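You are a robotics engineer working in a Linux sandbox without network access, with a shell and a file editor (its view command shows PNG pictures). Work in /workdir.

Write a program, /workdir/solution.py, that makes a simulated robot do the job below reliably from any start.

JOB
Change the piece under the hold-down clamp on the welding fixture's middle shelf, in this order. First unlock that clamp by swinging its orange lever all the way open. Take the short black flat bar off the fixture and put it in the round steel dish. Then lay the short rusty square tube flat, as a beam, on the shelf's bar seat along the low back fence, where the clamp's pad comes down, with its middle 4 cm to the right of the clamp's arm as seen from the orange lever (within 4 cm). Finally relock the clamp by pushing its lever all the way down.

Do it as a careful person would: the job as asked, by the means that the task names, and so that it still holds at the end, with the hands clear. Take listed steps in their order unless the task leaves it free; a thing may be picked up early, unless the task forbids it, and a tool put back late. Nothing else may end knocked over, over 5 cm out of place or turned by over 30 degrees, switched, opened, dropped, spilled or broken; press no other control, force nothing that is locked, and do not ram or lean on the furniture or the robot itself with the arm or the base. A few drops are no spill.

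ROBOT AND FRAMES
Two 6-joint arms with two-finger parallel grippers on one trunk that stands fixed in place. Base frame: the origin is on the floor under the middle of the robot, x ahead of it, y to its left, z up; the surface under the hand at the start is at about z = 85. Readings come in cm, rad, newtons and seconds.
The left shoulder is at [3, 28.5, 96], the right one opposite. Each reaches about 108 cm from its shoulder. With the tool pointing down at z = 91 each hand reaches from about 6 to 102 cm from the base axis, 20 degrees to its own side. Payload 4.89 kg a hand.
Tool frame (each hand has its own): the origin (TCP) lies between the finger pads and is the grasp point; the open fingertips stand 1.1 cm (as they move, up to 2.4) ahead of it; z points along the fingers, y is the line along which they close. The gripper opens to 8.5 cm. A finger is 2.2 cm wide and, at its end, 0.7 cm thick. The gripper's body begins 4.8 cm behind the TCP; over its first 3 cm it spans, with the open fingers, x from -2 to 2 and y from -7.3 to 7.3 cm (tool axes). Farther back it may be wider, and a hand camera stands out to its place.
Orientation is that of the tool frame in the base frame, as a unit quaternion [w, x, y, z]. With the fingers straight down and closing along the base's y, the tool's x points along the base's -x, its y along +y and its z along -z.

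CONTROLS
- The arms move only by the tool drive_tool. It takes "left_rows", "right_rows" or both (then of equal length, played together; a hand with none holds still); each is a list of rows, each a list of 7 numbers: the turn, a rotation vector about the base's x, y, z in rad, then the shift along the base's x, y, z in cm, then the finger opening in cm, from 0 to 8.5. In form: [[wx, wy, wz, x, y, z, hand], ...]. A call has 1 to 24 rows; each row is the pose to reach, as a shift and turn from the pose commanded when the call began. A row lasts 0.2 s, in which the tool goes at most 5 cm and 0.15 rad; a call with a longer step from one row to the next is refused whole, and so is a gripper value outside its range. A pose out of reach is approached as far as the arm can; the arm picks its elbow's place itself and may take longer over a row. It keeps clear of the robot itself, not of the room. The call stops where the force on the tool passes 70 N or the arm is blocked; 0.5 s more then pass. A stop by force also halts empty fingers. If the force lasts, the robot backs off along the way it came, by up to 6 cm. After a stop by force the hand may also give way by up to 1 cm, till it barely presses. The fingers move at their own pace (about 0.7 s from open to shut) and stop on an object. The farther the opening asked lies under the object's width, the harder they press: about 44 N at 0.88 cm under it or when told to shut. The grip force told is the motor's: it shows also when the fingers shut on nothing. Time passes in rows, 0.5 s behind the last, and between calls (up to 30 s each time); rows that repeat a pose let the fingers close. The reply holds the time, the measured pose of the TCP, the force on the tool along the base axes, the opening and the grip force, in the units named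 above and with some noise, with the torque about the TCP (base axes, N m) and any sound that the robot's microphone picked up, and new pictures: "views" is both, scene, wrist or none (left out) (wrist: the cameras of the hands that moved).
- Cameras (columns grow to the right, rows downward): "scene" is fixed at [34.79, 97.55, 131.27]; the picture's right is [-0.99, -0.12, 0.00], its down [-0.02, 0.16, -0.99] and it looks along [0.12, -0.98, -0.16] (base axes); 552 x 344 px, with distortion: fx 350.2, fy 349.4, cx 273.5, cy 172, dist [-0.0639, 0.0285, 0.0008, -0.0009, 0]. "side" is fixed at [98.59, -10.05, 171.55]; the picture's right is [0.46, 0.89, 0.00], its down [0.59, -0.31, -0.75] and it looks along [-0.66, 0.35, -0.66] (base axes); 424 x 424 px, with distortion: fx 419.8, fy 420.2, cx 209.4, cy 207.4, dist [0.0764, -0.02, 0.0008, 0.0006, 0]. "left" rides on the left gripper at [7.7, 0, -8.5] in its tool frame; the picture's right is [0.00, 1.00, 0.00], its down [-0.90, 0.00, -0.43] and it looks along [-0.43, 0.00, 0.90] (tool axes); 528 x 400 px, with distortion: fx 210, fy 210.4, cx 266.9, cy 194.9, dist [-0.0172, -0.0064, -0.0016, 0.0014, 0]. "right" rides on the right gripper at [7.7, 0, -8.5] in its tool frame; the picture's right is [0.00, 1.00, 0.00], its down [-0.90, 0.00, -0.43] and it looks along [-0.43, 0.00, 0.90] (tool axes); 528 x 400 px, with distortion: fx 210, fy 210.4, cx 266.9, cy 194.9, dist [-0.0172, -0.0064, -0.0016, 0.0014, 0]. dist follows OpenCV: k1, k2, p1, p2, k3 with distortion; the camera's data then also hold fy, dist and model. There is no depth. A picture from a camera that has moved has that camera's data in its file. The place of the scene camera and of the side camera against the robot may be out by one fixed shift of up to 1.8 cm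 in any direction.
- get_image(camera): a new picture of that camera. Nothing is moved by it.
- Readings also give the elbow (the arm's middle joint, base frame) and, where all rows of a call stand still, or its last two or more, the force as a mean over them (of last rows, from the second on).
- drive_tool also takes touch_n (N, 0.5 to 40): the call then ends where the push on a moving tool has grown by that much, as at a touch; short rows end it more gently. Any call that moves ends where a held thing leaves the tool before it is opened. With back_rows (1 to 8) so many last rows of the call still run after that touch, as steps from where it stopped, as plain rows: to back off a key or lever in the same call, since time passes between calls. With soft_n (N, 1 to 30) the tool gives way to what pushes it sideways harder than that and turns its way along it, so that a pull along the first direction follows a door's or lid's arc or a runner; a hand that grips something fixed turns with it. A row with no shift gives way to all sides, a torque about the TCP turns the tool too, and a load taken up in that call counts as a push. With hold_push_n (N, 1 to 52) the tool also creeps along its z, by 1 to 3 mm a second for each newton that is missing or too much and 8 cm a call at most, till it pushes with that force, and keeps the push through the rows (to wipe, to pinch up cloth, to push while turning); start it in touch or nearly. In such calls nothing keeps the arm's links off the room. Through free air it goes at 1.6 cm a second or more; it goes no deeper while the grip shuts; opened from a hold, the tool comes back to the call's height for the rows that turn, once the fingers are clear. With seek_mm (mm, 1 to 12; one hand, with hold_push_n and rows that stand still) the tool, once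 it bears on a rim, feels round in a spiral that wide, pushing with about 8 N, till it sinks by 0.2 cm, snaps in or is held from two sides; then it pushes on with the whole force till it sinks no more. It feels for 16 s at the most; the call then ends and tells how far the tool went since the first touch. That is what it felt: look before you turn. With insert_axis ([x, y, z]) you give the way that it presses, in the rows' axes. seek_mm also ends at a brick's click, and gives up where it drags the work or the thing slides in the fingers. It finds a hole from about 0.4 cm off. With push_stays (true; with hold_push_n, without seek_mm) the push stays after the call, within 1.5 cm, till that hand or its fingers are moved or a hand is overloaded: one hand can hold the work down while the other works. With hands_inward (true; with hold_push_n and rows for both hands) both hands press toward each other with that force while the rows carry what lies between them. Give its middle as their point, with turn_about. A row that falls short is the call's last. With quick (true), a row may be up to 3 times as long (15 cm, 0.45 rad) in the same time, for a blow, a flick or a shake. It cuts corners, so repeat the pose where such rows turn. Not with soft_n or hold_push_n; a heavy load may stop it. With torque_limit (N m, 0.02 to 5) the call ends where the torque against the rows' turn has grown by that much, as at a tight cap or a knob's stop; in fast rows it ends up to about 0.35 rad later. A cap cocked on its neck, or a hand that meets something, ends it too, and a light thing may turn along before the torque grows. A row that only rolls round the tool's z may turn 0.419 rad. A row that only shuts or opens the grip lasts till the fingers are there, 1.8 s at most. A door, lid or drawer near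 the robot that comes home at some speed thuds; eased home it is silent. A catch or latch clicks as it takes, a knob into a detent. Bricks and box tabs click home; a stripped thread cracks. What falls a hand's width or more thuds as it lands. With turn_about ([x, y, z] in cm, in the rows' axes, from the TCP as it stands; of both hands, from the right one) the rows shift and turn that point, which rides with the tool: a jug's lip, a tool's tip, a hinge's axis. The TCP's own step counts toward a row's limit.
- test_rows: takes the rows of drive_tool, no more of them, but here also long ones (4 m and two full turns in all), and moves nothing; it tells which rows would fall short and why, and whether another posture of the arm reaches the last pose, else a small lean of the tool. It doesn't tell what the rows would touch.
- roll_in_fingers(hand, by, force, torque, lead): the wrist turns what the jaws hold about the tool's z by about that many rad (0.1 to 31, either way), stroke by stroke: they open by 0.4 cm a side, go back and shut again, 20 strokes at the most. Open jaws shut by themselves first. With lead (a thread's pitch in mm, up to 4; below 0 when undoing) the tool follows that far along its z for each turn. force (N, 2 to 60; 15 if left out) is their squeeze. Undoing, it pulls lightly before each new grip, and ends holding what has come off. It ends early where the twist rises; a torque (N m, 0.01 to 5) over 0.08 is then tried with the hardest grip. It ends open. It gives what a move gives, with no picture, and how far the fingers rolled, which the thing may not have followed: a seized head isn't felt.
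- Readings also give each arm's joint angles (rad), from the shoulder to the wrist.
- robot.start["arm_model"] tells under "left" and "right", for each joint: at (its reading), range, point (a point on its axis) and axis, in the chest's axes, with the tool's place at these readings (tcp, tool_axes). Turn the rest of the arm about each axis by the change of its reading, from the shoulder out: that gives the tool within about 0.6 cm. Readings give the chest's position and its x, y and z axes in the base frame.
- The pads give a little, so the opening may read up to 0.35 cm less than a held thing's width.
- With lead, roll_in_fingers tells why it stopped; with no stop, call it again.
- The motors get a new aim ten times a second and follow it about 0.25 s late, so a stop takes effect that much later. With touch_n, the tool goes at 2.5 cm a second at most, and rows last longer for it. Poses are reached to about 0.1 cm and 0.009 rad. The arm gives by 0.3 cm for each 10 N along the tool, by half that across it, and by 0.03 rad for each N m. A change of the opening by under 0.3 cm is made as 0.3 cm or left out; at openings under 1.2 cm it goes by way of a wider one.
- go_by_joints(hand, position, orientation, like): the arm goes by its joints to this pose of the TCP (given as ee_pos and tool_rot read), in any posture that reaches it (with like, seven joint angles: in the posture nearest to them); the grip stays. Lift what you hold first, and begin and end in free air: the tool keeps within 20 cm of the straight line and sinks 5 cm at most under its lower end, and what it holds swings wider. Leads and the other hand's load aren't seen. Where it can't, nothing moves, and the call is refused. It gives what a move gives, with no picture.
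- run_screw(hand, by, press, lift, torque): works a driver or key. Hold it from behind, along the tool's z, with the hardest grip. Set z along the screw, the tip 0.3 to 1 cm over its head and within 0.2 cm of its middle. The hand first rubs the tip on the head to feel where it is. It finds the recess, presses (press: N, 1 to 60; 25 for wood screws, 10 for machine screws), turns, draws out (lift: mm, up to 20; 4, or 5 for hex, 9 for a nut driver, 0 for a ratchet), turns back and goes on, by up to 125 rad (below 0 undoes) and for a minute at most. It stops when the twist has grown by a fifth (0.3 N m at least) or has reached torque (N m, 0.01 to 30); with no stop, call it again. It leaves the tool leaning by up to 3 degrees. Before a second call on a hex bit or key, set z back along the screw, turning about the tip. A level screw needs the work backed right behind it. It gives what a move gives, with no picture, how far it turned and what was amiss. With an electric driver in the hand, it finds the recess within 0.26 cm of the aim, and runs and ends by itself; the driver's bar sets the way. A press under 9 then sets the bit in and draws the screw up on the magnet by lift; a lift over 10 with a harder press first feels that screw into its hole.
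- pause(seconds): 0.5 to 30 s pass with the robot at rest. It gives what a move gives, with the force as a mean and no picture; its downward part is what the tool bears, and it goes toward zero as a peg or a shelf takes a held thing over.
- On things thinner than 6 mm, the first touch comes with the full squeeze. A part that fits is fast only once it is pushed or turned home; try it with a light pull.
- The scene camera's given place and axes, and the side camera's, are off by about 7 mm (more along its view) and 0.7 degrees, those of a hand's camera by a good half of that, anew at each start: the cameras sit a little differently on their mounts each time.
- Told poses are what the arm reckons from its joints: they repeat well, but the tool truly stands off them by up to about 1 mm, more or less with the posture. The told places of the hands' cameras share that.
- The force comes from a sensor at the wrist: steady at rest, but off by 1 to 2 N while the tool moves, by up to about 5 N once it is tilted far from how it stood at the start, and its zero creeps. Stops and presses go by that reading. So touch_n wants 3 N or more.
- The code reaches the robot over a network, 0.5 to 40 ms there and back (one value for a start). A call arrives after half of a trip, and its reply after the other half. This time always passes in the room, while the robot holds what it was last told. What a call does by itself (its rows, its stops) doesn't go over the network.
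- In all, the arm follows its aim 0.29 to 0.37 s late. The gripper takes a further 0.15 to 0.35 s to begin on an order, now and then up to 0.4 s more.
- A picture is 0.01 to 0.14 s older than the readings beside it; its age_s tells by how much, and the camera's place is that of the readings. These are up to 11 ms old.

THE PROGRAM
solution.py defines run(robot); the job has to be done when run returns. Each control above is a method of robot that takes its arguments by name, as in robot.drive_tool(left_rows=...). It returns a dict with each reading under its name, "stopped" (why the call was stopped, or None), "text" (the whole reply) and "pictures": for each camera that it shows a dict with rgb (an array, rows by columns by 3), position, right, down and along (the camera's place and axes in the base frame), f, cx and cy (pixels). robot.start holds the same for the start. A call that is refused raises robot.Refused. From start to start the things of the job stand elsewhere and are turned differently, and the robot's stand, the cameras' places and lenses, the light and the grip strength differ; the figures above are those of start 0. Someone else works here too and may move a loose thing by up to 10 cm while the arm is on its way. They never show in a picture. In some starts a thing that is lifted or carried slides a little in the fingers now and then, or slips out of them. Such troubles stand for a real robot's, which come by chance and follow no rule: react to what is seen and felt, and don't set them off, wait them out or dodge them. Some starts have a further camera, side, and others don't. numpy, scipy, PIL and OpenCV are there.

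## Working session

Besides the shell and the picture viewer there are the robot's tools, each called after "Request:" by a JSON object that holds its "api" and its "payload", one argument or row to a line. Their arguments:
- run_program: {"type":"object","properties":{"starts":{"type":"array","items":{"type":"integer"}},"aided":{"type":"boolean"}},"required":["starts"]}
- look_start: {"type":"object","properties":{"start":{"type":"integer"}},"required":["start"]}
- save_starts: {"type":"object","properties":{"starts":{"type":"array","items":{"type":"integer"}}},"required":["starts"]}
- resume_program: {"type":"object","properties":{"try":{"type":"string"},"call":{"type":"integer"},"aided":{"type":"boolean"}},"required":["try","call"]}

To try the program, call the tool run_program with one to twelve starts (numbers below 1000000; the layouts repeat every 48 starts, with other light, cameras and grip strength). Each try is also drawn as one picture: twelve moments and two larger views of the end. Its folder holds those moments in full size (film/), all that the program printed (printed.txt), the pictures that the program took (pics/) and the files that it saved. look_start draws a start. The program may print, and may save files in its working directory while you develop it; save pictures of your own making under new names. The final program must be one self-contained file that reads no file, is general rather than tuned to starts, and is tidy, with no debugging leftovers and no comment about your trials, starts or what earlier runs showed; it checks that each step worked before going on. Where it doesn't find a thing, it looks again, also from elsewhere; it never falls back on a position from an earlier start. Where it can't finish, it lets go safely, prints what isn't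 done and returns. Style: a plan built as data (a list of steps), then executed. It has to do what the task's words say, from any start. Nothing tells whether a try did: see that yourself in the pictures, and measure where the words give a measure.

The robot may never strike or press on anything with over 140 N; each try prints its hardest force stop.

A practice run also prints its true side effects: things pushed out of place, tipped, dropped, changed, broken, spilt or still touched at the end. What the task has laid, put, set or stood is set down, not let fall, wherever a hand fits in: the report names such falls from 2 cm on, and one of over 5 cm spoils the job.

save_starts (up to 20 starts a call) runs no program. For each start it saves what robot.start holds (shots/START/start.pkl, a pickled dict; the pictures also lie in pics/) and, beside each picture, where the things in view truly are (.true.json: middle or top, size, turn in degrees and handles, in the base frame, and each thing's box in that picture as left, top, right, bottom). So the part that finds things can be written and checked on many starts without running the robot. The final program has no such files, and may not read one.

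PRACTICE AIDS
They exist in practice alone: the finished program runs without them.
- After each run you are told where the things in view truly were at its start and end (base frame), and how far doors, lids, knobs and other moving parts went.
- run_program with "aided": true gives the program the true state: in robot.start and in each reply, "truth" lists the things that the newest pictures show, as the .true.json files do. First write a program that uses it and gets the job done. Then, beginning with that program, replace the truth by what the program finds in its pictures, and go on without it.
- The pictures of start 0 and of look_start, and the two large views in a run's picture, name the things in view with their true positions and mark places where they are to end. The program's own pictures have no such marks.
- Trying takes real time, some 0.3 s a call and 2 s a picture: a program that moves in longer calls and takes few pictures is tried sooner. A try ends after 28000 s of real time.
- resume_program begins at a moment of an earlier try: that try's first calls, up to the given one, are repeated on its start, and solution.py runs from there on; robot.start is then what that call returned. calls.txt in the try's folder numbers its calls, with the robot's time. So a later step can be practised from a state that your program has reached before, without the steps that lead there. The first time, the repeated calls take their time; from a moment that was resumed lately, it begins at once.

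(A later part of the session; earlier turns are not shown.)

```bash
cd /workdir && cat dev/parts/c_view.py dev/parts/c_vision.py
```

```text
# ------------------------------------------------------------------ pictures

def finger_hulls(opening):
    """Corner points (tool frame) of convex shapes that cover what the hand's camera sees of the hand."""
    half, tip = opening / 2, finger_reach(opening)
    pad = [(1.1, half, tip), (1.1, half + 0.8, tip), (1.1, half, tip - 4.0), (1.1, half + 1.2, tip - 4.0)]
    links = [(1.4, half, tip - 3.7), (1.4, half + 2.0, tip - 3.7), (2.0, half + 1.4, tip - 4.6),
             (1.4, half + 4.0, tip - 5.4), (1.4, half + 4.0, -8.5), (2.0, 0.5, -6.4), (2.0, 0.5, -8.5)]
    body = [(3.0, 0.0, -6.0), (3.0, 2.0, -6.0), (3.8, 3.0, -8.5), (3.8, 0.0, -8.5)]
    return [np.array([(x * ahead, y * side, z) for x, y, z in shape for ahead in (-1, 1)])
            for shape in (pad, links, body) for side in (-1, 1)]


class View:
    """One picture, with its camera's pose and, for a hand's camera, the hand that took it."""

    def __init__(self, picture, arm=None):
        self.rgb = np.asarray(picture["rgb"], np.float32)
        self.told = shift(*picture["position"])
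        axes = np.array([picture["right"], picture["down"], picture["along"]], float).T
        self.told[:3, :3] = Rotation.from_matrix(axes).as_matrix()
        self.focus = np.array([picture["f"], picture.get("fy", picture["f"])], float)
        self.centre = np.array([picture["cx"], picture["cy"]], float)
        self.dist = np.array(picture.get("dist", np.zeros(5)), float)
        self.arm = arm
        self.shade = cv2.GaussianBlur(np.log(self.rgb + 20), (0, 0), 0.7)     # differences in it are contrasts
        self.slopes = np.dstack([np.gradient(self.shade, axis=axis) for axis in (1, 0)])
        self.tone = cv2.GaussianBlur(self.shade @ np.float32([[2, 6], [2, -3], [2, -3]]) / 6, (0, 0), 1.2)
        self.clear = np.pad(np.ones(np.subtract(self.rgb.shape[:2], 4), np.float32), 2)
        if arm is not None:
            self.tool = arm.pose
            for hull in finger_hulls(arm.width):
                self.clear[ndimage.binary_dilation(self.outline(apply(self.tool, hull)), iterations=2)] = 0

    @property
    def pose(self):
        return self.told if self.arm is None else self.told @ self.arm.mount

    def project(self, points):
        """The pixels (column, row) at which points appear."""
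        pose = self.pose
        local = (np.asarray(points, float) - pose[:3, 3]) @ pose[:3, :3]
        depth = np.maximum(local[..., 2], 0.05)
        x, y = local[..., 0] / depth, local[..., 1] / depth
        k1, k2, p1, p2, k3 = self.dist
        square = np.minimum(x * x + y * y, 3.0)
        gain = 1 + square * (k1 + square * (k2 + square * k3)) + 2 * (p1 * y + p2 * x).clip(-0.01, 0.01)
        return np.stack([x * gain + p2 * square, y * gain + p1 * square], axis=-1) * self.focus + self.centre

    def on_level(self, pixels, height):
        """The points at that height which the pixels show."""
        pose = self.pose
        flat = cv2.undistortPoints(((pixels - self.centre) / self.focus).reshape(-1, 1, 2), np.eye(3), self.dist)
        rays = np.column_stack([flat[:, 0], np.ones(len(flat))]) @ pose[:3, :3].T
        return pose[:3, 3] + rays * (height - pose[2, 3]) / rays[:, 2:]

    def outline(self, points):
        """The mask of the pixels that a convex body with these corners covers."""
        pixels = self.project(points).clip(-2000, 2000).astype(np.float32)
        hull = np.round(16 * cv2.convexHull(pixels)).astype(np.int32)
        return cv2.fillConvexPoly(np.zeros(self.rgb.shape[:2], np.uint8), hull, 1, shift=4).astype(bool)

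    def without(self, frame, boxes):
        """This view with the pixels left out that boxes in a frame cover."""
        view, camera = copy.copy(self), self.pose
        for box in boxes:
            points = apply(frame, list(itertools.product(*(np.linspace(*span, 9) for span in np.reshape(box, (3, 2))))))
            ahead = (points - camera[:3, 3]) @ camera[:3, 2] > 0.4 * np.linalg.norm(points - camera[:3, 3], axis=1)
            if ahead.any():
                view.clear = view.clear * ~self.outline(points[ahead])
        return view

    @staticmethod
    def sample(image, pixels):
        """An image's values at pixels; zero outside the picture."""
        flat = np.resize(pixels.astype(np.float32), (pixels.size // 2000 + 1, 1000, 2))
        values = cv2.remap(image, flat, None, cv2.INTER_LINEAR).reshape(-1, *image.shape[2:])
        return values[:pixels.size // 2].reshape(pixels.shape[:-1] + image.shape[2:])

    def plan(self, frame, xs, ys):
        """The picture's shade on a grid in a frame's xy plane, and where that can be seen."""
        pixels = self.project(apply(frame, np.stack(np.meshgrid(xs, ys, [0.0], indexing="ij"), axis=-1)[:, :, 0]))
        return self.sample(self.shade, pixels), self.sample(self.clear, pixels)

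    def orange(self):
        """The mask of the pixels that have a lever handle's colour."""
        red, green, blue = np.moveaxis(self.rgb, -1, 0)
        return (red > 2 * blue + 15) & (red > 1.5 * green) & (green > blue) & (red > 85) & (self.clear > 0)


# ------------------------------------------------------------------ finding the fixture

Blob = namedtuple("Blob", "view pixel match")


def handle_outline(view, clamp, angle=LEVER_SHUT):
    """The pixels that the orange handle covers; its edges are well rounded."""
    half = HANDLE_SIZE / 2
    points = [sign * (half - 0.4 * (1 - face)) for face in np.eye(3) for sign in itertools.product((-1, 1), repeat=3)]
    return view.outline(apply(clamp @ turn("y", angle) @ shift(*HANDLE_MIDDLE), points))


def overlap(first, second):
    return np.count_nonzero(first & second) / max(np.count_nonzero(first | second), 1)


def clamp_behind(view, pixel):
    """The clamp's frame if its shut handle is what shows at that pixel."""
    point = view.on_level(pixel[None], TABLE_Z - TABLE_TOP + HANDLE_MIDDLE[2])[0]
    return shift(*point - HANDLE_MIDDLE)


def handle_blobs(view):
    """The orange patches in a picture that have the shape of the shut handle."""
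    labels, _ = ndimage.label(view.orange())
    blobs = []
    for label in np.flatnonzero(np.bincount(labels.ravel()) > 20)[1:]:
        patch = labels == label
        pixel = np.argwhere(patch).mean(axis=0)[::-1]
        blobs.append(Blob(view, pixel, overlap(patch, handle_outline(view, clamp_behind(view, pixel)))))
    return [blob for blob in blobs if blob.match > 0.45]


def spot_clamp(views):
    """The clamp's frame, roughly, from where at least two pictures show its handle; or None."""
    blobs = [blob for view in views for blob in handle_blobs(view)]

    def errors(clamp, group):
        middle = apply(clamp, [HANDLE_MIDDLE])[0]
        return np.array([(blob.view.project(middle) - blob.pixel) / blob.view.focus for blob in group])

    guesses = [clamp_behind(blob.view, blob.pixel) for blob in blobs]
    groups = [[blob for blob, error in zip(blobs, errors(guess, blobs)) if np.hypot(*error) < 0.06] for guess in guesses]
    support = [sum(blob.match for blob in group) for group in groups]
    if max(support, default=0) < 1.45:
        return None
    best = np.argmax(support)
    fit = least_squares(lambda place: errors(shift(*place) @ guesses[best], groups[best]).ravel(), [0.0, 0.0])
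    return shift(*fit.x) @ guesses[best]


def table_holes(view, clamp):
    """The pixels of the middles of the holes in the table's free front part."""
    step = 0.125
    xs, ys = np.arange(TABLE_FRONT + 0.5, PLATE_FRONT - 1.5, step), np.arange(TABLE_RIGHT, TABLE_LEFT, step)
    table = clamp @ shift(z=TABLE_TOP)
    shade, seen = view.plan(table, xs, ys)
    along_x, along_y = np.gradient(shade.mean(axis=-1), step)
    lines = (along_x + 1j * along_y) ** 2 / (along_x ** 2 + along_y ** 2 + 0.3 ** 2)    # which way edges run
    offsets = np.add.outer(np.arange(-10, 11), 1j * np.arange(-10, 11)) * step
    ring = np.exp(2j * np.angle(offsets) - ((np.abs(offsets) - HOLE_RADIUS) / 0.15) ** 2)
    ring /= np.abs(ring).sum()
    roundness = cv2.filter2D(lines.real, -1, ring.real) + cv2.filter2D(lines.imag, -1, ring.imag)
    roundness *= ndimage.minimum_filter(seen, 21) > 0.99
    peaks = np.argwhere((roundness > 0.35) & (roundness == ndimage.maximum_filter(roundness, 21)))
    rows, columns = np.clip(peaks, 1, np.array(roundness.shape) - 2).T

    def summit(down, right):
        before, after = roundness[rows - down, columns - right], roundness[rows + down, columns + right]
        return step * (after - before) / (4 * roundness[rows, columns] - 2 * before - 2 * after + 1e-6)

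    return view.project(apply(table, np.column_stack([xs[rows] + summit(1, 0), ys[columns] + summit(0, 1), 0 * rows])))


def calibrate(views, clamp):
    """Corrects the mounts of the hands' cameras until the table's holes show on a true grid.

    Returns the clamp's frame, turned square to that grid.
    """
    arms = list({view.arm.side: view.arm for view in views}.values())
    holes = [table_holes(view, clamp) for view in views]
    points = np.vstack([view.on_level(pixels, TABLE_Z) for view, pixels in zip(views, holes) if len(pixels)] + [np.empty((0, 3))])
    if len(points) < 60:
        raise Trouble("too few of the table's holes can be seen")

    def phases(yaw):
        return np.exp(2j * np.pi * apply(turn("z", -yaw), points)[:, :2] / HOLE_PITCH).mean(axis=0)

    yaw = max(np.arange(-20, 20.1, 0.25), key=lambda yaw: np.abs(phases(yaw)).sum())
    grid = turn("z", yaw) @ shift(*np.angle(phases(yaw)) * HOLE_PITCH / (2 * np.pi), TABLE_Z)
    nodes = np.round(apply(np.linalg.inv(grid), points) / HOLE_PITCH) * HOLE_PITCH
    nodes = np.split(nodes, np.cumsum([len(pixels) for pixels in holes])[:-1])

    def errors(values):
        for arm, change in zip(arms, values[3:].reshape(-1, 6)):
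            arm.mount = shift(*change[:3]) @ turn("xyz", change[3:])
        frame = grid @ shift(*values[:2]) @ turn("z", values[2])
        return np.concatenate([(view.project(apply(frame, spots)) - pixels).ravel()
                               for view, spots, pixels in zip(views, nodes, holes)] + [0.3 * values[3:]])

    fit = least_squares(errors, np.zeros(3 + 6 * len(arms)), loss="cauchy", f_scale=0.4)
    DEBUG.update(fit=fit, holes=holes, grid=grid @ shift(*fit.x[:2]) @ turn("z", fit.x[2]))
    if np.median(np.abs(errors(fit.x))) > 0.6:
        raise Trouble("the table's holes do not show on a grid")
    for arm in arms:
        arm.table_tone = np.median(np.vstack([
            view.sample(view.tone, view.project(apply(grid, spots + (2.5, 0, 0)))[None])[0]
            for view, spots in zip(views, nodes) if view.arm is arm and len(spots)] or [arm.table_tone]), axis=0)
    return shift(*clamp[:3, 3]) @ turn("z", yaw + fit.x[2])
DEBUG = {}


# ------------------------------------------------------------------ fitting shapes to edges

FAINT_EDGE = 0.05       # a slope of a picture's shade, per pixel, that counts as half an edge
LEVEL = np.array([0.2, 0.2, 0, 0, 0, 2.0])      # the spread of the search for a thing on a known level


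def stretches(*points):
    """A line through points, cut into stretches (n x 2 x 3) about 3 cm long."""
    cuts = [np.linspace(a, b, max(round(np.linalg.norm(np.subtract(b, a)) / 3), 1) + 1)
            for a, b in zip(points, points[1:])]
    return np.array([line[index:index + 2] for line in cuts for index in range(len(line) - 1)])


def edge_strength(view, poses, lines):
    """For each pose and stretch: how clearly an edge runs there, and how well it can be seen, both up to 1."""
    ends = view.project(apply(poses, lines.reshape(-1, 3))).astype(np.float32).reshape(len(poses), -1, 2, 2)
    run = ends[:, :, 1:] - ends[:, :, :1]
    pixels = ends[:, :, :1] + np.linspace(0.08, 0.92, 8, dtype=np.float32)[:, None] * run
    length = np.linalg.norm(run, axis=-1, keepdims=True)
    slopes, seen = view.sample(view.slopes, pixels), view.sample(view.clear, pixels)
    across = (slopes[..., :3] * run[..., 1:] - slopes[..., 3:] * run[..., :1]) / (length + 1e-3)
    across *= (seen / (np.linalg.norm(slopes, axis=-1) + FAINT_EDGE))[..., None]
    return (np.linalg.norm(across.sum(axis=2), axis=-1) / (seen.sum(axis=2) + 1e-3),
            seen.mean(axis=2) * np.minimum(length[..., 0, 0] / 10, 1))


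def match(views, poses, lines, weigh=lambda cameras: 1.0):
    """For each pose, how well the pictures bear out a shape's edges; weigh(cameras) tells which count."""
    if len(poses) > 2000:
        return np.concatenate([match(views, part, lines, weigh) for part in np.array_split(poses, len(poses) // 1000)])
    total, count, least = np.zeros(len(poses)), 0.0, 1.0
    for view in views:
        strength, seen = edge_strength(view, poses, lines)
        weights = weigh(apply(np.linalg.inv(poses), view.pose[None, :3, 3])[:, 0]) * np.ones_like(seen)
        total += (strength * seen * weights).sum(axis=1)
        count += (seen * np.maximum(weights, 0)).sum(axis=1)
        least = np.maximum(least, 0.7 * np.maximum(weights, 0).sum(axis=1))
    return total / np.maximum(count, least)


def climb(score, pose, spread, frame=None):
    """The best-scoring pose near a given one, and its score.

    spread tells how far to look along and round the axes of frame (the base's, at the pose).
    """
    random = np.random.default_rng(0)
    frame = shift(*pose[:3, 3]) if frame is None else frame
    for scale in 0.75 ** np.arange(10):
        steps = np.vstack([np.zeros(6), random.normal(size=(30 * np.count_nonzero(spread), 6)) * spread * scale])
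        nudges = np.tile(np.eye(4), (len(steps), 1, 1))
        nudges[:, :3, :3] = Rotation.from_rotvec(steps[:, 3:], degrees=True).as_matrix()
        nudges[:, :3, 3] = steps[:, :3]
        poses = frame @ nudges @ relative(frame, pose)
        scores = score(poses)
        pose = poses[scores.argmax()]
    return pose, scores.max()


def lattice(frame, area, steps, yaws=(0,)):
    """Poses all over an area (x from, x to, y from, y to) of a frame's xy plane."""
    low, high = np.reshape(area, (2, 2)).T
    reach = np.linalg.norm(high - low) / 2
    grid = np.stack(np.meshgrid(*(np.arange(-reach, reach, step) for step in steps), [0.0]), axis=-1).reshape(-1, 3)
    stacks = []
    for yaw in yaws:
        points = apply(shift(*(low + high) / 2) @ turn("z", yaw), grid)
        points = points[((points[:, :2] > low) & (points[:, :2] < high)).all(axis=1)]
        stacks.append(np.tile(frame @ turn("z", yaw), (len(points), 1, 1)))
        stacks[-1][:, :3, 3] = apply(frame, points)
    return np.concatenate(stacks)


def best_apart(poses, scores, count):
    """The best-scoring poses, leaving out those close to a better one."""
    poses, chosen = poses[np.argsort(-scores)[:200 * count]], []
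    while len(poses) and len(chosen) < count:
        chosen.append(poses[0])
        poses = poses[(gap(poses, poses[0])[0] > 1.0) | (np.abs(poses[:, :3, 0] @ poses[0, :3, 0]) < 0.985)]
    return chosen


# ------------------------------------------------------------------ finding the loose things

TONES = {BAR.name: (-0.35, -0.07), TUBE.name: (-0.05, 0.06)}    # brightness and redness, against the table's
TONE_SPREAD = np.array([0.3, 0.04])


def box_edges(views, size):
    """The function that scores poses of a box by its edges, which must not run on past its ends."""
    lines, faces, worth = [], [], []
    for axis, signs in itertools.product(range(3), itertools.product((-1, 1), repeat=2)):
        face, way = np.insert(signs, axis, 0), np.eye(3)[axis]
        middle, half = face * size / 2, size[axis] / 2
        spans = [(-half, half, 1.5)] if axis else [(-half, half, 1.0), (-half - 3, -half - 0.5, -0.5), (half + 0.5, half + 3, -0.5)]
        for first, last, weight in spans:
            for line in stretches(middle + first * way, middle + last * way):
                lines.append(line)
                faces.append(face)
                worth.append(weight)

    def weigh(cameras):
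        facing = (cameras[:, None] * np.array(faces) > size / 2).sum(axis=-1)
        return np.array([0.0, 1.0, 0.6])[facing] * worth

    return lambda poses: match(views, poses, np.array(lines), weigh)


def likeness(views, poses, piece):
    """For each pose, how much of the top face has the piece's colour."""
    length, width, height = piece.size
    spots = [(x * (length / 2 - 0.6), y * (width / 2 - 0.5), height / 2) for x in np.linspace(-1, 1, 9) for y in (-1, 1)]
    total, count = np.zeros(len(poses)), 1.0
    for view in views:
        pixels = view.project(apply(poses, spots))
        errors = (view.sample(view.tone, pixels) - view.arm.table_tone - TONES[piece.name]) / TONE_SPREAD
        seen = view.sample(view.clear, pixels)
        total, count = total + (seen * np.exp(-0.5 * (errors ** 2).sum(axis=-1))).sum(axis=1), count + seen.sum(axis=1)
    return total / count


def tipped(poses, size, clamp):
    """Level poses on the base plate, tipped down to the table where their middle is out over its edge."""
    edge = clamp @ shift(PLATE_FRONT, 0, PLATE_TOP)
    local = relative(edge, poses)
    overhang = np.abs(local[:, 0, :2]) @ size[:2] / 2 - local[:, 0, 3]
    angles = np.arcsin((PLATE_TOP - TABLE_TOP) / np.maximum(overhang, 2.5)) * (local[:, 0, 3] < 0)
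    tips = np.tile(np.eye(4), (len(poses), 1, 1))
    tips[:, :3, :3] = Rotation.from_rotvec(np.outer(angles, (0, -1, 0))).as_matrix()
    return edge @ tips @ local


def find_box(views, piece, clamp, floor, area):
    """The likeliest poses, with their scores, of a piece that lies on a floor with its middle in an area."""
    _, width, height = piece.size
    edges = box_edges(views, piece.size)

    def lie(poses):
        return tipped(poses, piece.size, clamp) if floor == PLATE_TOP else poses

    def score(poses):
        return edges(lie(poses)) * np.sqrt(likeness(views, lie(poses), piece))

    sides = np.vstack([stretches((-4.5, y, height / 2), (4.5, y, height / 2)) for y in (-width / 2, width / 2)])
    poses = lattice(clamp @ shift(z=floor + height / 2), area, (2.5, 0.3), range(0, 180, 4))
    alike = likeness(views, lie(poses), piece) if len(poses) else np.empty(0)
    poses, alike = poses[alike > 0.3], alike[alike > 0.3]
    if not len(poses):
        return []
    rough = best_apart(poses, match(views, lie(poses), sides) * np.sqrt(alike), 60)
    slid = np.array([pose @ shift(x) for pose in rough for x in np.arange(-4, 4.1, 0.25)])
    found = [climb(score, pose, LEVEL) for pose in best_apart(slid, score(slid), 6)]
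    return [(best, lie(pose[None])[0]) for pose, best in found]


def places(room):
    """Where a piece may lie: the height of its underside and the area of its middle, in the clamp's frame."""
    found = [(SHELF_TOP, (SHELF_FRONT, FENCE_FACE - 0.4, SHELF_RIGHT - 0.5, SHELF_LEFT)),
             (TABLE_TOP, (TABLE_FRONT + 2, PLATE_FRONT - 0.5, TABLE_RIGHT + 2, TABLE_LEFT)),
             (PLATE_TOP, (PLATE_FRONT - 6, 17, -30, 30))]
    if room.dish is not None:
        x, y, z = room.local(room.dish)[:3, 3]
        found.append((z + DISH_SEAT_Z - 0.4, (x - 1.5, x + 1.5, y - 1.5, y + 1.5)))
    return found


def can_lie(piece, floor, room):
    """Whether a piece that seems to lie on a floor can really do so."""
    xs = apply(np.linalg.inv(room.clamp), corners(piece))[:, 0]
    if floor == TABLE_TOP:
        return (xs.mean() > TABLE_FRONT + 2 and xs.max() < PLATE_FRONT + 0.6
                and (room.dish is None or gap(piece.pose, room.dish)[0] > DISH_RIM))
    return floor != PLATE_TOP or xs.max() > PLATE_FRONT - 0.3


def sightings(views, piece, room, reach=None):
    """Where the piece may lie now, within reach of where it was or anywhere: (score, pose), the best first."""
    length, width, height = piece.size
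    sizes = {0: piece.size, 90: np.array([length, height, width])} if width > height else {0: piece.size}
    low_views = [view.without(room.clamp, CLUTTER_BOXES) for view in views]
    near = None if reach is None else room.local(piece.pose)[:3, 3]
    found = []
    for (floor, area), (roll, size) in itertools.product(places(room), sizes.items()):
        if reach is not None:
            area = np.clip(np.reshape(area, (2, 2)), near[:2, None] - reach, near[:2, None] + reach)
            if abs(near[2] - floor) > 8 or np.ptp(area, axis=1).min() < 0.5:
                continue
        box = piece._replace(size=size)
        found += [(score - 0.03 * bool(roll), pose @ turn("x", roll))
                  for score, pose in find_box(views if floor == SHELF_TOP else low_views, box, room.clamp, floor, area)
                  if can_lie(box._replace(pose=pose), floor, room)]
    DEBUG["piece"] = found = sorted(found, key=lambda entry: -entry[0])
    return found


def find_piece(views, piece, room, reach=None):
    """The piece as it lies now; None if it does not show."""
    found = sightings(views, piece, room, reach)
    if not found or found[0][0] < 0.35:
        return None
    pose = found[0][1]
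    if reach is not None:
        rolls = range(0, 360, 180 if piece.size[1] > piece.size[2] else 90)
        alike = [pose @ turn("z", end) @ turn("x", roll) for end in (0, 180) for roll in rolls]
        pose = min(alike, key=lambda other: gap(other, piece.pose)[1])
    return piece._replace(pose=pose)


def fit_held(view, load):
    """The piece in the hand as it lies now: it may have slid, or turned between the fingers."""
    edges, pads = box_edges([view], load.size), view.tool @ turn("x", 90)
    gripped = np.linalg.inv(view.tool @ load.pose) @ pads
    sight = (pads - view.pose)[:3, 3] / gap(pads, view.pose)[0]

    def score(poses):
        """A slide along the line of sight hardly shows, so it is the last to be believed."""
        slide, angle = (poses - pads)[:, :3, 3], gap(poses, pads)[1]
        return (edges(poses @ np.linalg.inv(gripped)) - 0.04 * np.linalg.norm(slide, axis=1)
                - 0.5 * (slide @ sight) ** 2 - 0.002 * angle)

    poses = lattice(pads, (-1.6, 1.6, -1.6, 1.6), (0.15, 0.15), np.arange(-30, 31, 2))
    pose, best = climb(score, poses[score(poses).argmax()], np.array([0.1, 0.1, 0.07, 0, 0, 1.0]), pads)
    DEBUG["held"] = best, score(pads[None])[0]
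    pose = relative(view.tool, pose @ np.linalg.inv(gripped))
    return load._replace(pose=shift(y=load.pose[1, 3] - pose[1, 3]) @ pose)


def find_dish(views, room):
    """The pose of the dish's foot, near where it was if that is known; or None."""
    ring = np.array([(np.cos(angle), np.sin(angle), 0) for angle in np.linspace(0, 2 * np.pi, 25)])
    rim = np.vstack([stretches(*ring * (DISH_RIM + side) + (0, 0, DISH_HEIGHT - 0.1)) for side in (-0.3, 0.2)])

    def score(poses):
        return match(views, poses, rim)

    area = np.array([(TABLE_FRONT + 2, PLATE_FRONT - 6), (TABLE_RIGHT, TABLE_LEFT)])
    if room.dish is not None:
        area[1] = room.local(room.dish)[1, 3] + np.array([-11, 11])
    poses = lattice(room.clamp @ shift(z=TABLE_TOP), area, (0.35, 0.35))
    found = [climb(score, pose, LEVEL * (1, 1, 0, 0, 0, 0)) for pose in best_apart(poses, score(poses), 3)]
    DEBUG["dish"] = found
    pose, best = max(found, key=lambda entry: entry[1])
    return pose if best > 0.45 else None


def fit_lever(views, clamp):
    """The lever's angle, which is that of a stop if it is close to one; None if the handle does not show."""
    angles = np.arange(LEVER_SHUT - 5, LEVER_OPEN + 6, 0.5)
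    scores = np.zeros(len(angles))
    for view in views:
        outlines = [handle_outline(view, clamp, angle) & (view.clear > 0) for angle in angles]
        orange = view.orange() & ndimage.binary_dilation(np.any(outlines, axis=0), iterations=3)
        scores = np.maximum(scores, [overlap(orange, outline) * (outline.sum() > 300) for outline in outlines])
    angle = angles[scores.argmax()]
    DEBUG["lever"] = scores.max(), angle
    if scores.max() < 0.65:
        return None
    return LEVER_SHUT if angle < LEVER_SHUT + 3.2 else LEVER_OPEN if angle > LEVER_OPEN - 3.2 else angle


def fit_clamp(views, rough):
    """The clamp's frame, from the edges of the shelf, of the clamp's foot and of the fence; or None."""
    def level(z, *points):
        return stretches(*[(x, y, z) for x, y in points])

    lines = np.vstack([
        level(SHELF_TOP, (6, SHELF_RIGHT), (SHELF_FRONT, SHELF_RIGHT), (SHELF_FRONT, -2.5)),
        level(SHELF_TOP + 0.3, (2.85, -0.8), (2.85, -2.4), (-5.1, -2.4), (-5.1, -0.6)),
        level(FENCE_TOP, (FENCE_FACE, FENCE_RIGHT), (FENCE_FACE, 1.0))])

    def score(poses):
        return match(views, poses, lines)

    poses = lattice(rough, (-2.5, 2.5, -2.5, 2.5), (0.1, 0.1))
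    clamp, best = climb(score, poses[score(poses).argmax()], LEVEL * (0.3, 0.3, 0, 0, 0, 0))
    DEBUG["clamp"] = best, np.sort(score(poses[gap(poses, clamp)[0] > 0.45]))[-1]
    return clamp if best > 0.5 else None
```

```bash
cd /workdir && cat dev/parts/d_moves.py dev/parts/e_eyes.py
```

```text
# ------------------------------------------------------------------ choosing how to move a piece

Hold = namedtuple("Hold", "cost grip width")        # grip: the tool's pose in the piece's frame
Move = namedtuple("Move", "cost arm hold spot")     # spot: the piece's pose at the end
Push = namedtuple("Push", "arm way")                # way: above, behind the piece, pushed, backed off, above
Drag = namedtuple("Drag", "arm way")                # way: above, on the piece, dragged, above

BODY_SPACE = 0.7                        # least space left round all of the arm but the fingers
TAKING_GAP, LEAVING_GAP = 2.2, 1.0      # how much wider than a piece the fingers open round it
SHELF_HAVEN = (8.5, -6.3, SHELF_TOP)    # the place on the shelf where a piece is easiest to take
PUSH_RUN_UP, PUSH_SLACK = 2.0, 0.4      # a push begins so far off a piece, and moves it so much too little


def make_hold(piece, end, roll, along, lean):
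    """A grip along cm from the middle, leaning in over that end, the tips short of the far face."""
    width, depth = piece.size[1:] if roll % 180 == 0 else piece.size[:0:-1]
    angle, short = np.radians(lean), 1.3 if depth > 3 else 0.2
    rise = finger_reach(width) * np.cos(angle) + FINGER_HALF_WIDTH * abs(np.sin(angle)) + short - depth / 2
    grip = turn("z", end) @ turn("x", roll) @ shift(-along, 0, rise) @ turn("y", -lean) @ DOWN
    return Hold(0.6 * abs(along) + abs(lean) * (0.3 if depth < 2 else 0.08), grip, width)


def holds(piece):
    """The grips that will carry a piece, the firmest first."""
    return sorted((make_hold(piece, *choice) for choice in itertools.product(
        (0, 180), (0, 90, 180, 270), (0, 1.5, 2.5, 3, 3.5, 4, 4.5, 5, -3, -4.5), (0, 10, 23, 27, -10, -20, -35))),
        key=lambda hold: hold.cost)


def ways_to_lie(piece, place, yaws, lean=50):
    """Spots (cost, pose) for a piece on a place; a bar may be left leaning on a long edge, to tip flat."""
    width, height = piece.size[1:]
    poses = [(0.0, shift(z=height / 2))]
    if width > height:
        poses += [(1.0, shift(y=-side * width / 2) @ turn("x", side * lean) @ shift(0, side * width / 2, height / 2))
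                  for side in (-1, 1)]
    return [(cost, place @ turn("z", yaw) @ pose @ turn("x", roll))
            for cost, pose in poses for yaw in yaws for roll in range(0, 360, 180 if width > height else 90)]


def fingertips(tool, way):
    """The corners of the shut fingertips, and the point of them that leads when the tool goes that way."""
    points = apply(tool, list(itertools.product((-FINGER_HALF_WIDTH, FINGER_HALF_WIDTH), (-0.7, 0.7), [finger_reach(0)])))
    return points, np.average(points, axis=0, weights=np.exp(points @ way / 0.15))


class Planner:
    """Finds an arm, a grip and a place for the next move of a piece."""

    def __init__(self, room):
        self.room = room
        self.random = np.random.default_rng(0)
        self.doubt = 0.0        # grows with each failure, so that the same move is not tried for ever

    def whim(self, count=None):
        return self.random.uniform(0, self.doubt, count)

    @staticmethod
    def hold_of(load):
        """The grip in which a piece is held."""
        return Hold(0.0, np.linalg.inv(load.pose), np.abs(load.pose[1, :3]) @ load.size)

    def way_in(self, tool, loaded):
        """Tool poses from free air to the pose in which a piece is taken or left."""
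        if not self.room.on_shelf(tool):
            near = shift(z=2.7) @ tool if loaded else tool @ shift(z=-2.7)
            return [shift(z=6.3) @ near, near, tool]
        if tool[2, 2] > -0.5:
            steps = [(-6.5, -4.5, 2.5, 0), (-0.7, -1, 2, 0)] if loaded else [(-5.5, -3, 0, 0)]
        else:
            steps = [(-3.5, -6, 2.2, 10), (-0.7, -1, 2, 2)] if loaded else [(-0.5, -0.5, 6, 7), (0, 0, 1.5, 0)]
        local = self.room.local(tool)
        return [self.room.clamp @ shift(*local[:3, 3] + (x, y, z)) @ turn("y", -tilt) @ shift(*-local[:3, 3]) @ local
                for x, y, z, tilt in steps] + [tool]

    def room_for(self, arm, piece, tools, openings):
        """For tool poses at a piece: the free space round arm and wrist, or -100 if they will not do."""
        free = self.room.free_at(arm, tools, opening=max(openings), fingers=False, skip=piece.name)
        free[free < BODY_SPACE] = -100
        for opening in openings:
            left = np.flatnonzero(free > 0)
            free[left[self.room.free_at(arm, tools[left], opening=opening, skip=piece.name) < 0.03]] = -100
        return free

    def can_enter(self, arm, piece, hold, tool, opening):
        """Whether the hand can come and go there, both empty and with the piece."""
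        load = piece._replace(pose=np.linalg.inv(hold.grip))
        for loaded, width, carried in ((False, opening, None), (True, hold.width, load)):
            way = self.way_in(tool, loaded)
            if (self.room.free_along(arm, way, opening=width, skip=piece.name) < 0
                    or self.room.free_along(arm, way, opening=width, skip=piece.name, fingers=False) < BODY_SPACE
                    or self.room.free_at(arm, way[:1], opening=width, load=carried, skip=piece.name)[0] < BODY_SPACE):
                return False
        return True

    def best_spot(self, arm, piece, hold, spots, start):
        """The cheapest of the spots (cost, pose) to leave a piece on that is held so, or None."""
        costs, poses = np.array([cost for cost, _ in spots]), np.array([pose for _, pose in spots])
        tools = poses @ hold.grip
        free = self.room_for(arm, piece, tools, (hold.width, hold.width + LEAVING_GAP))
        way = np.linalg.norm((arm.linkage.stances(tools) - arm.linkage.stances(start[None])) * STANCE_WEIGHTS, axis=1)
        costs = costs + 0.02 * way + 0.5 * np.maximum(4 - free, 0) + self.whim(len(costs))
        for index in sorted(np.flatnonzero(free > 0), key=costs.__getitem__)[:6]:
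            if self.can_enter(arm, piece, hold, tools[index], hold.width + LEAVING_GAP):
                return Move(costs[index], arm, hold, poses[index])
        return None

    def best_move(self, piece, spots):
        """The cheapest way to carry a piece to one of the spots, or None."""
        best, choices = None, holds(piece)
        tools = np.array([piece.pose @ hold.grip for hold in choices])
        for arm, extra in zip(self.room.arms, (0.0, 3.0)):
            for width in {hold.width for hold in choices}:
                fitting = np.flatnonzero([hold.width == width for hold in choices] & (tools[:, 2, 2] < 0.1))
                free = self.room_for(arm, piece, tools[fitting], (width, width + TAKING_GAP))
                for index, space in zip(fitting[free > 0], free[free > 0]):
                    hold = choices[index]
                    cost = extra + hold.cost + 0.5 * max(4 - space, 0) + self.whim()
                    if best is not None and cost >= best.cost:
                        continue
                    move = self.best_spot(arm, piece, hold, spots, tools[index])
                    if (move is not None and (best is None or cost + move.cost < best.cost)
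                            and self.can_enter(arm, piece, hold, tools[index], width + TAKING_GAP)):
                        best = move._replace(cost=cost + move.cost)
        return best

    def best_push(self, piece, distance):
        """A way for the shut fingers to push a piece by its end, that far to the left; or None."""
        onward = piece.pose[:3, 0] * np.sign(piece.pose[1, 0] * distance)
        end = piece.pose[:3, 3] - onward * piece.size[0] / 2
        low = corners(piece)[:, 2].min()
        frame = (shift(*end[:2], low + 0.75 * (end[2] - low))
                 @ turn("z", np.degrees(np.arctan2(onward[1], onward[0]))))
        costs, ways = [], []
        for yaw, dip, roll in itertools.product(range(-80, 81, 10), range(0, 76, 15), (0, 90, 180, 270)):
            tool = turn("z", yaw) @ turn("y", 90 + dip) @ turn("z", roll)
            points, lead = fingertips(tool, (1, 0, 0))
            tool = shift(-points[:, 0].max(), -lead[1], -points[:, 2].min()) @ tool
            ways.append([frame @ shift(x) @ tool @ shift(z=-back) for x, back in (
                (-PUSH_RUN_UP, 6), (-PUSH_RUN_UP, 0), (abs(distance), 0), (abs(distance) - 1.2, 0), (abs(distance) - 1.2, 6))])
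            costs.append(0.01 * abs(yaw) + 0.5 * (lead[2] - points[:, 2].min()))
        best = self.best_stroke(piece, np.array(ways), costs)
        return best and Push(*best)

    def best_stroke(self, piece, ways, costs):
        """The arm, and the cheapest of some ways for its shut fingers at a piece that is free; or None."""
        ranked = []
        for arm, extra in zip(self.room.arms, (0.0, 10.0)):
            free = np.min([self.room_for(arm, piece, tools, [0.0]) for tools in ways.swapaxes(0, 1)], axis=0)
            ranked += [(extra + costs[index] - min(free[index], 3) + self.whim(), index, arm)
                       for index in np.flatnonzero(free > 0)]
        for _, index, arm in sorted(ranked, key=lambda entry: entry[0]):
            if self.room.free_along(arm, list(ways[index]), opening=0.0, skip=piece.name) > 0.1:
                return arm, ways[index]
        return None

    def dragged(self, piece, point, step):
        """Where a piece ends when a point of it is drawn along: it swivels past what its far part meets."""
        room, pose = self.room, piece.pose
        low = apply(np.linalg.inv(room.clamp), corners(piece))[:, 2].min()
        boxes = [box for box in room.boxes() if box[5] > low + 0.3 and box[5] != PLATE_TOP]
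        others, balls = room.loose_balls(skip=piece.name), piece_balls(piece._replace(pose=np.eye(4)))
        swivels = np.array([turn("z", angle) for angle in (0, -4, 4, -8, 8)])

        def space(poses):
            points = apply(poses, balls[:, :3])
            return (np.minimum(room.fixture_distance(points, boxes), ball_distance(points, others) - 0.5)
                    - balls[:, 3]).min(axis=-1)

        least, count = min(space(pose), 0) - 0.15, int(np.ceil(np.linalg.norm(step)))
        for index in range(count):
            poses = shift(*point + step * (index + 1) / count) @ swivels @ shift(*-point - step * index / count) @ pose
            free = space(poses) > least
            if not free.any():
                break
            pose = poses[free.argmax()]
        return pose

    def best_drag(self, piece):
        """A way for the shut fingers to bear on a piece's top and drag it into the open; or None."""
        room, choices = self.room, []
        havens = [room.clamp @ shift(*SHELF_HAVEN)] if room.on_shelf(piece.pose) else self.free_places(piece)

        def way_left(pose):
            return min(((haven - pose)[:3, 3] * (1, 1, 0) for haven in havens), key=np.linalg.norm)

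        way, top = way_left(piece.pose), np.abs(piece.pose[2, 1:3]) @ piece.size[1:] / 2
        for along, angle in itertools.product((0, -2.5, 2.5, -4.8, 4.8), range(-80, 81, 20)):
            point = apply(piece.pose, [(along, 0, 0)])[0] + (0, 0, top)
            step = turn("z", angle)[:3, :3] @ way * min(np.cos(np.radians(angle / 1.5)), 8 / (np.linalg.norm(way) + 0.1))
            gain = np.linalg.norm(way) - np.linalg.norm(way_left(self.dragged(piece, point, step)))
            if gain > 0.5:
                choices.append((3 * self.whim() - gain - 0.15 * (point - piece.pose[:3, 3]) @ step / 8, point, step))
        costs, tools = [], []
        for yaw, dip, roll in itertools.product(range(-90, 91, 30), (15, 30, 45, 65, 90), (0, 90, 180, 270)):
            tool = turn("z", yaw) @ turn("y", 90 + dip) @ turn("z", roll)
            points, lead = fingertips(tool, (0, 0, -1))
            tools.append(shift(-lead[0], -lead[1], -points[:, 2].min()) @ tool)
            costs.append(0.003 * abs(yaw) + 0.01 * (90 - dip))
        for _, point, step in sorted(choices, key=lambda choice: choice[0]):
            on = shift(*point) @ np.array(tools)
            above = shift(z=1.5) @ on @ shift(z=-3)
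            best = self.best_stroke(piece, np.stack([above, on, shift(*step) @ on, shift(*step) @ above], axis=1), costs)
            if best:
                return Drag(*best)
        return None

    def best_relay(self, piece, goal_spots):
        """A move to a place on the table from which the piece can go on to its goal, or None."""
        spots = self.table_spots(piece)
        for _ in range(10):
            move = self.best_move(piece, spots) if spots else None
            if move is None:
                return None
            flat = shift(*move.spot[:3, 3]) @ turn("z", heading(move.spot))
            if self.best_move(piece._replace(pose=resting(piece, flat, TABLE_Z)), goal_spots):
                return move
            spots = [(cost, pose) for cost, pose in spots
                     if gap(pose, move.spot)[0] > 2 or abs(pose[:3, 0] @ move.spot[:3, 0]) < 0.9]
        return None

    def dish_spots(self, piece):
        return ways_to_lie(piece, self.room.dish @ shift(z=DISH_SEAT_Z), range(0, 360, 15), lean=58)

    def seat(self, piece, offset=TUBE_OFFSET):
        """The piece's pose on the seat, that far along the fence from the clamp's arm."""
        width, height = piece.size[1:]
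        return self.room.clamp @ shift(FENCE_FACE - 0.17 - width / 2, offset, SHELF_TOP + height / 2) @ turn("z", 90)

    def seat_spots(self, piece):
        """On the seat; or, for a hand that cannot get over it, short of it, to be pushed on."""
        places = [(0.0, self.seat(piece)), (6.0, self.seat(piece, TUBE_OFFSET - 2.2))]
        return [(cost, pose) for cost, place in places
                for _, pose in ways_to_lie(piece, place @ shift(z=-piece.size[2] / 2), (0, 180))]

    def free_places(self, piece):
        """Places on the table with room all round, the best first."""
        others, found = self.room.loose_balls(skip=piece.name), []
        for x, y in itertools.product((-19, -14), range(-36, 25, 6)):
            place = self.room.clamp @ shift(x, y, TABLE_TOP)
            space = ball_distance(place[None, :3, 3], others)[0]
            if space > 10:
                found.append((0.3 * max(13 - space, 0) + 0.03 * abs(y + 12) + 0.1 * abs(x + 19), place))
        return [place for _, place in sorted(found, key=lambda entry: entry[0])]

    def table_spots(self, piece):
        return [(0.12 * rank + cost, pose) for rank, place in enumerate(self.free_places(piece)[:8])
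                for cost, pose in ways_to_lie(piece, place, range(0, 360, 45))]


# ------------------------------------------------------------------ looking

CAMERA = np.array([7.7, 0.0, -8.5])             # the hand's camera in the tool frame
SIGHT = np.array([-0.26, 0.0, 0.966])           # its line of sight that passes clear of the fingers

# What to look at (in the clamp's frame), from how far, and the hand's tilt and roll for it.
TABLE_SIGHTS = [((-17, 2, TABLE_TOP), 42, 15, -45), ((-17, -14, TABLE_TOP), 42, 0, 0),
                ((-17, -32, TABLE_TOP), 42, 15, 45)]
SHELF_SIGHTS = [((4, -2, SHELF_TOP), 27, 30, 0), ((4, -2, SHELF_TOP), 27, 30, 90)]
PLATE_SIGHTS = [((5, -13, TABLE_TOP), 36, 45, 0), ((5, 12, TABLE_TOP), 36, 45, 0)]
# Where to search for a lost piece, and the score from which a sighting is then followed up.
SEARCHES = [(TABLE_SIGHTS, 0.38), (SHELF_SIGHTS, 0.38), (PLATE_SIGHTS, 0.27)]


class Eyes:
    """Takes the cameras to where they can see, and keeps the room up to date."""

    def __init__(self, robot, room):
        self.robot, self.room = robot, room
        self.left, self.right = room.arms
        self.measured = False       # whether the fixture's place is known exactly

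    def view(self, spot, distance, tilt=0, roll=0, lean=0, extent=3.0):
        """A picture of a spot in the clamp's frame, from as near to the wished-for side as can be."""
        room = self.room
        point = apply(room.clamp, [spot])[0]
        choices = np.array(list(itertools.product(
            (-15, 0, 15, 30, 45, 60), range(-135, 181, 45), (-40, -20, 0, 20, 40), (1.0, 1.25))))
        poses = np.tile(np.eye(4), (len(choices), 1, 1))
        poses[:, :3, :3] = (room.clamp[:3, :3] @ Rotation.from_euler(
            "YXZ", choices[:, [0, 2, 1]] * [-1, 1, 1], degrees=True).as_matrix() @ DOWN[:3, :3])
        cameras = point - distance * choices[:, 3:] * (poses[:, :3, :3] @ SIGHT)
        poses[:, :3, 3] = cameras - poses[:, :3, :3] @ CAMERA
        costs = np.abs(choices - [tilt, roll, lean, 1.0]) @ [1.0, 0.4, 1.0, 80.0]
        shares = np.linspace(0.3, 1, 15)[:, None]
        sight = room.fixture_distance(point + shares * (cameras[:, None] - point))
        costs += 40 * np.maximum(extent * (1 - shares[:, 0]) + 0.5 - sight, 0).max(axis=1)
        ranked = []
        for arm, extra in ((self.left, 0), (self.right, 40)):
            free = room.free_at(arm, poses, opening=8.5, load=arm.load)
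            ranked += [(costs[index] + extra, index, arm) for index in np.flatnonzero(free > room.MARGIN)]
        for _, index, arm in sorted(ranked, key=lambda entry: entry[0])[:4]:
            arm.opening = 8.5 if arm.load is None else arm.opening
            with suppress(NoWay):
                room.travel(arm, poses[index])
                return arm.look()
        raise NoWay("no camera can be taken to where it should look")

    def find_fixture(self):
        """Places the clamp roughly, calibrates the hands' cameras on the table, then measures the clamp."""
        room = self.room
        views = [arm.look() for arm in room.arms]
        fixed = [View(self.robot.get_image(camera=name)["pictures"][name])
                 for name in self.robot.start["pictures"] if name not in ("left", "right")]
        room.clamp = spot_clamp(views + fixed)
        for tilt, y in ((25, 20), (25, 0), (10, 35), (45, 15)):
            if room.clamp is None:
                room.travel(self.left, shift(34, y, 142) @ turn("y", -tilt) @ DOWN)
                views.append(self.left.look())
                room.clamp = spot_clamp(views + fixed)
        if room.clamp is None:
            raise Trouble("the middle clamp's orange lever is nowhere to be seen")
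        table = self.views(TABLE_SIGHTS)
        room.clamp = calibrate(views + table, room.clamp)
        shelf = self.views(SHELF_SIGHTS)
        clamp = fit_clamp(shelf, room.clamp)
        if clamp is None:
            raise Trouble("the shelf could not be measured")
        room.clamp = clamp
        room.lever = fit_lever(shelf, room.clamp)
        room.dish = find_dish(table, room)
        self.note(TUBE, find_piece(table, TUBE, room))
        self.note(BAR, find_piece(shelf, BAR, room))
        self.measured = True

    def views(self, sights):
        """Pictures from as many of the sights as can be reached."""
        views = []
        for sight in sights:
            with suppress(NoWay):
                views.append(self.view(*sight))
        return views

    def note(self, piece, seen):
        if seen is None:
            self.room.pieces.pop(piece.name, None)
        else:
            self.room.pieces[piece.name] = seen
        return seen

    def close_view(self, pose, roll=0):
        spot = self.room.local(pose)[:3, 3]
        if spot[2] > SHELF_TOP - 3:
            return self.view(spot + (0, -1, 0), 24, tilt=15, roll=90 - roll)
        return self.view(spot, 27, roll=roll, extent=6.0)

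    def confirm(self, piece, sure=True):
        """Looks closely at where a piece is thought to be; twice, unless it surely was there and still is."""
        room = self.room
        self.note(piece, piece)
        views = [self.close_view(piece.pose)]
        if room.in_dish(piece.pose):
            room.dish = find_dish(views, room)
        seen = find_piece(views, piece, room, reach=10)
        if seen is None or not sure or gap(seen.pose, piece.pose)[0] > 2:
            piece = self.note(piece, seen or piece)
            views.append(self.close_view(piece.pose, roll=45))
            seen = find_piece(views, piece, room, reach=6)
        return self.note(piece, seen)

    def locate(self, piece):
        """Looks at a piece where it was last seen, and searches for it if it is not there."""
        room, leads = self.room, []
        if piece.name in room.pieces and self.confirm(room.pieces[piece.name]):
            return room.pieces[piece.name]
        for sights, least in SEARCHES:
            leads = sorted(leads + sightings(self.views(sights), piece, room), key=lambda lead: -lead[0])
            for _ in range(3):
                if leads and leads[0][0] > least:
                    pose = leads[0][1]
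                    if self.confirm(piece._replace(pose=pose), sure=False):
                        return room.pieces[piece.name]
                    leads = [lead for lead in leads if gap(lead[1], pose)[0] > 5]
        raise Trouble(f"the {piece.name} is nowhere to be seen")

    def locate_dish(self):
        room = self.room
        if room.dish is not None:
            room.dish = find_dish([self.close_view(room.dish)], room)
        if room.dish is None:
            room.dish = find_dish(self.views(TABLE_SIGHTS), room)
        if room.dish is None:
            raise Trouble("the dish is nowhere to be seen")

    def lever_angle(self):
        room = self.room
        for roll, lean in ((90, 20), (45, 0), (-45, -20)):
            room.lever = fit_lever([self.view((-5, 0, 1), 26, tilt=30, roll=roll, lean=lean)], room.clamp)
            if room.lever is not None:
                return room.lever
        raise Trouble("the lever's angle could not be seen")
```

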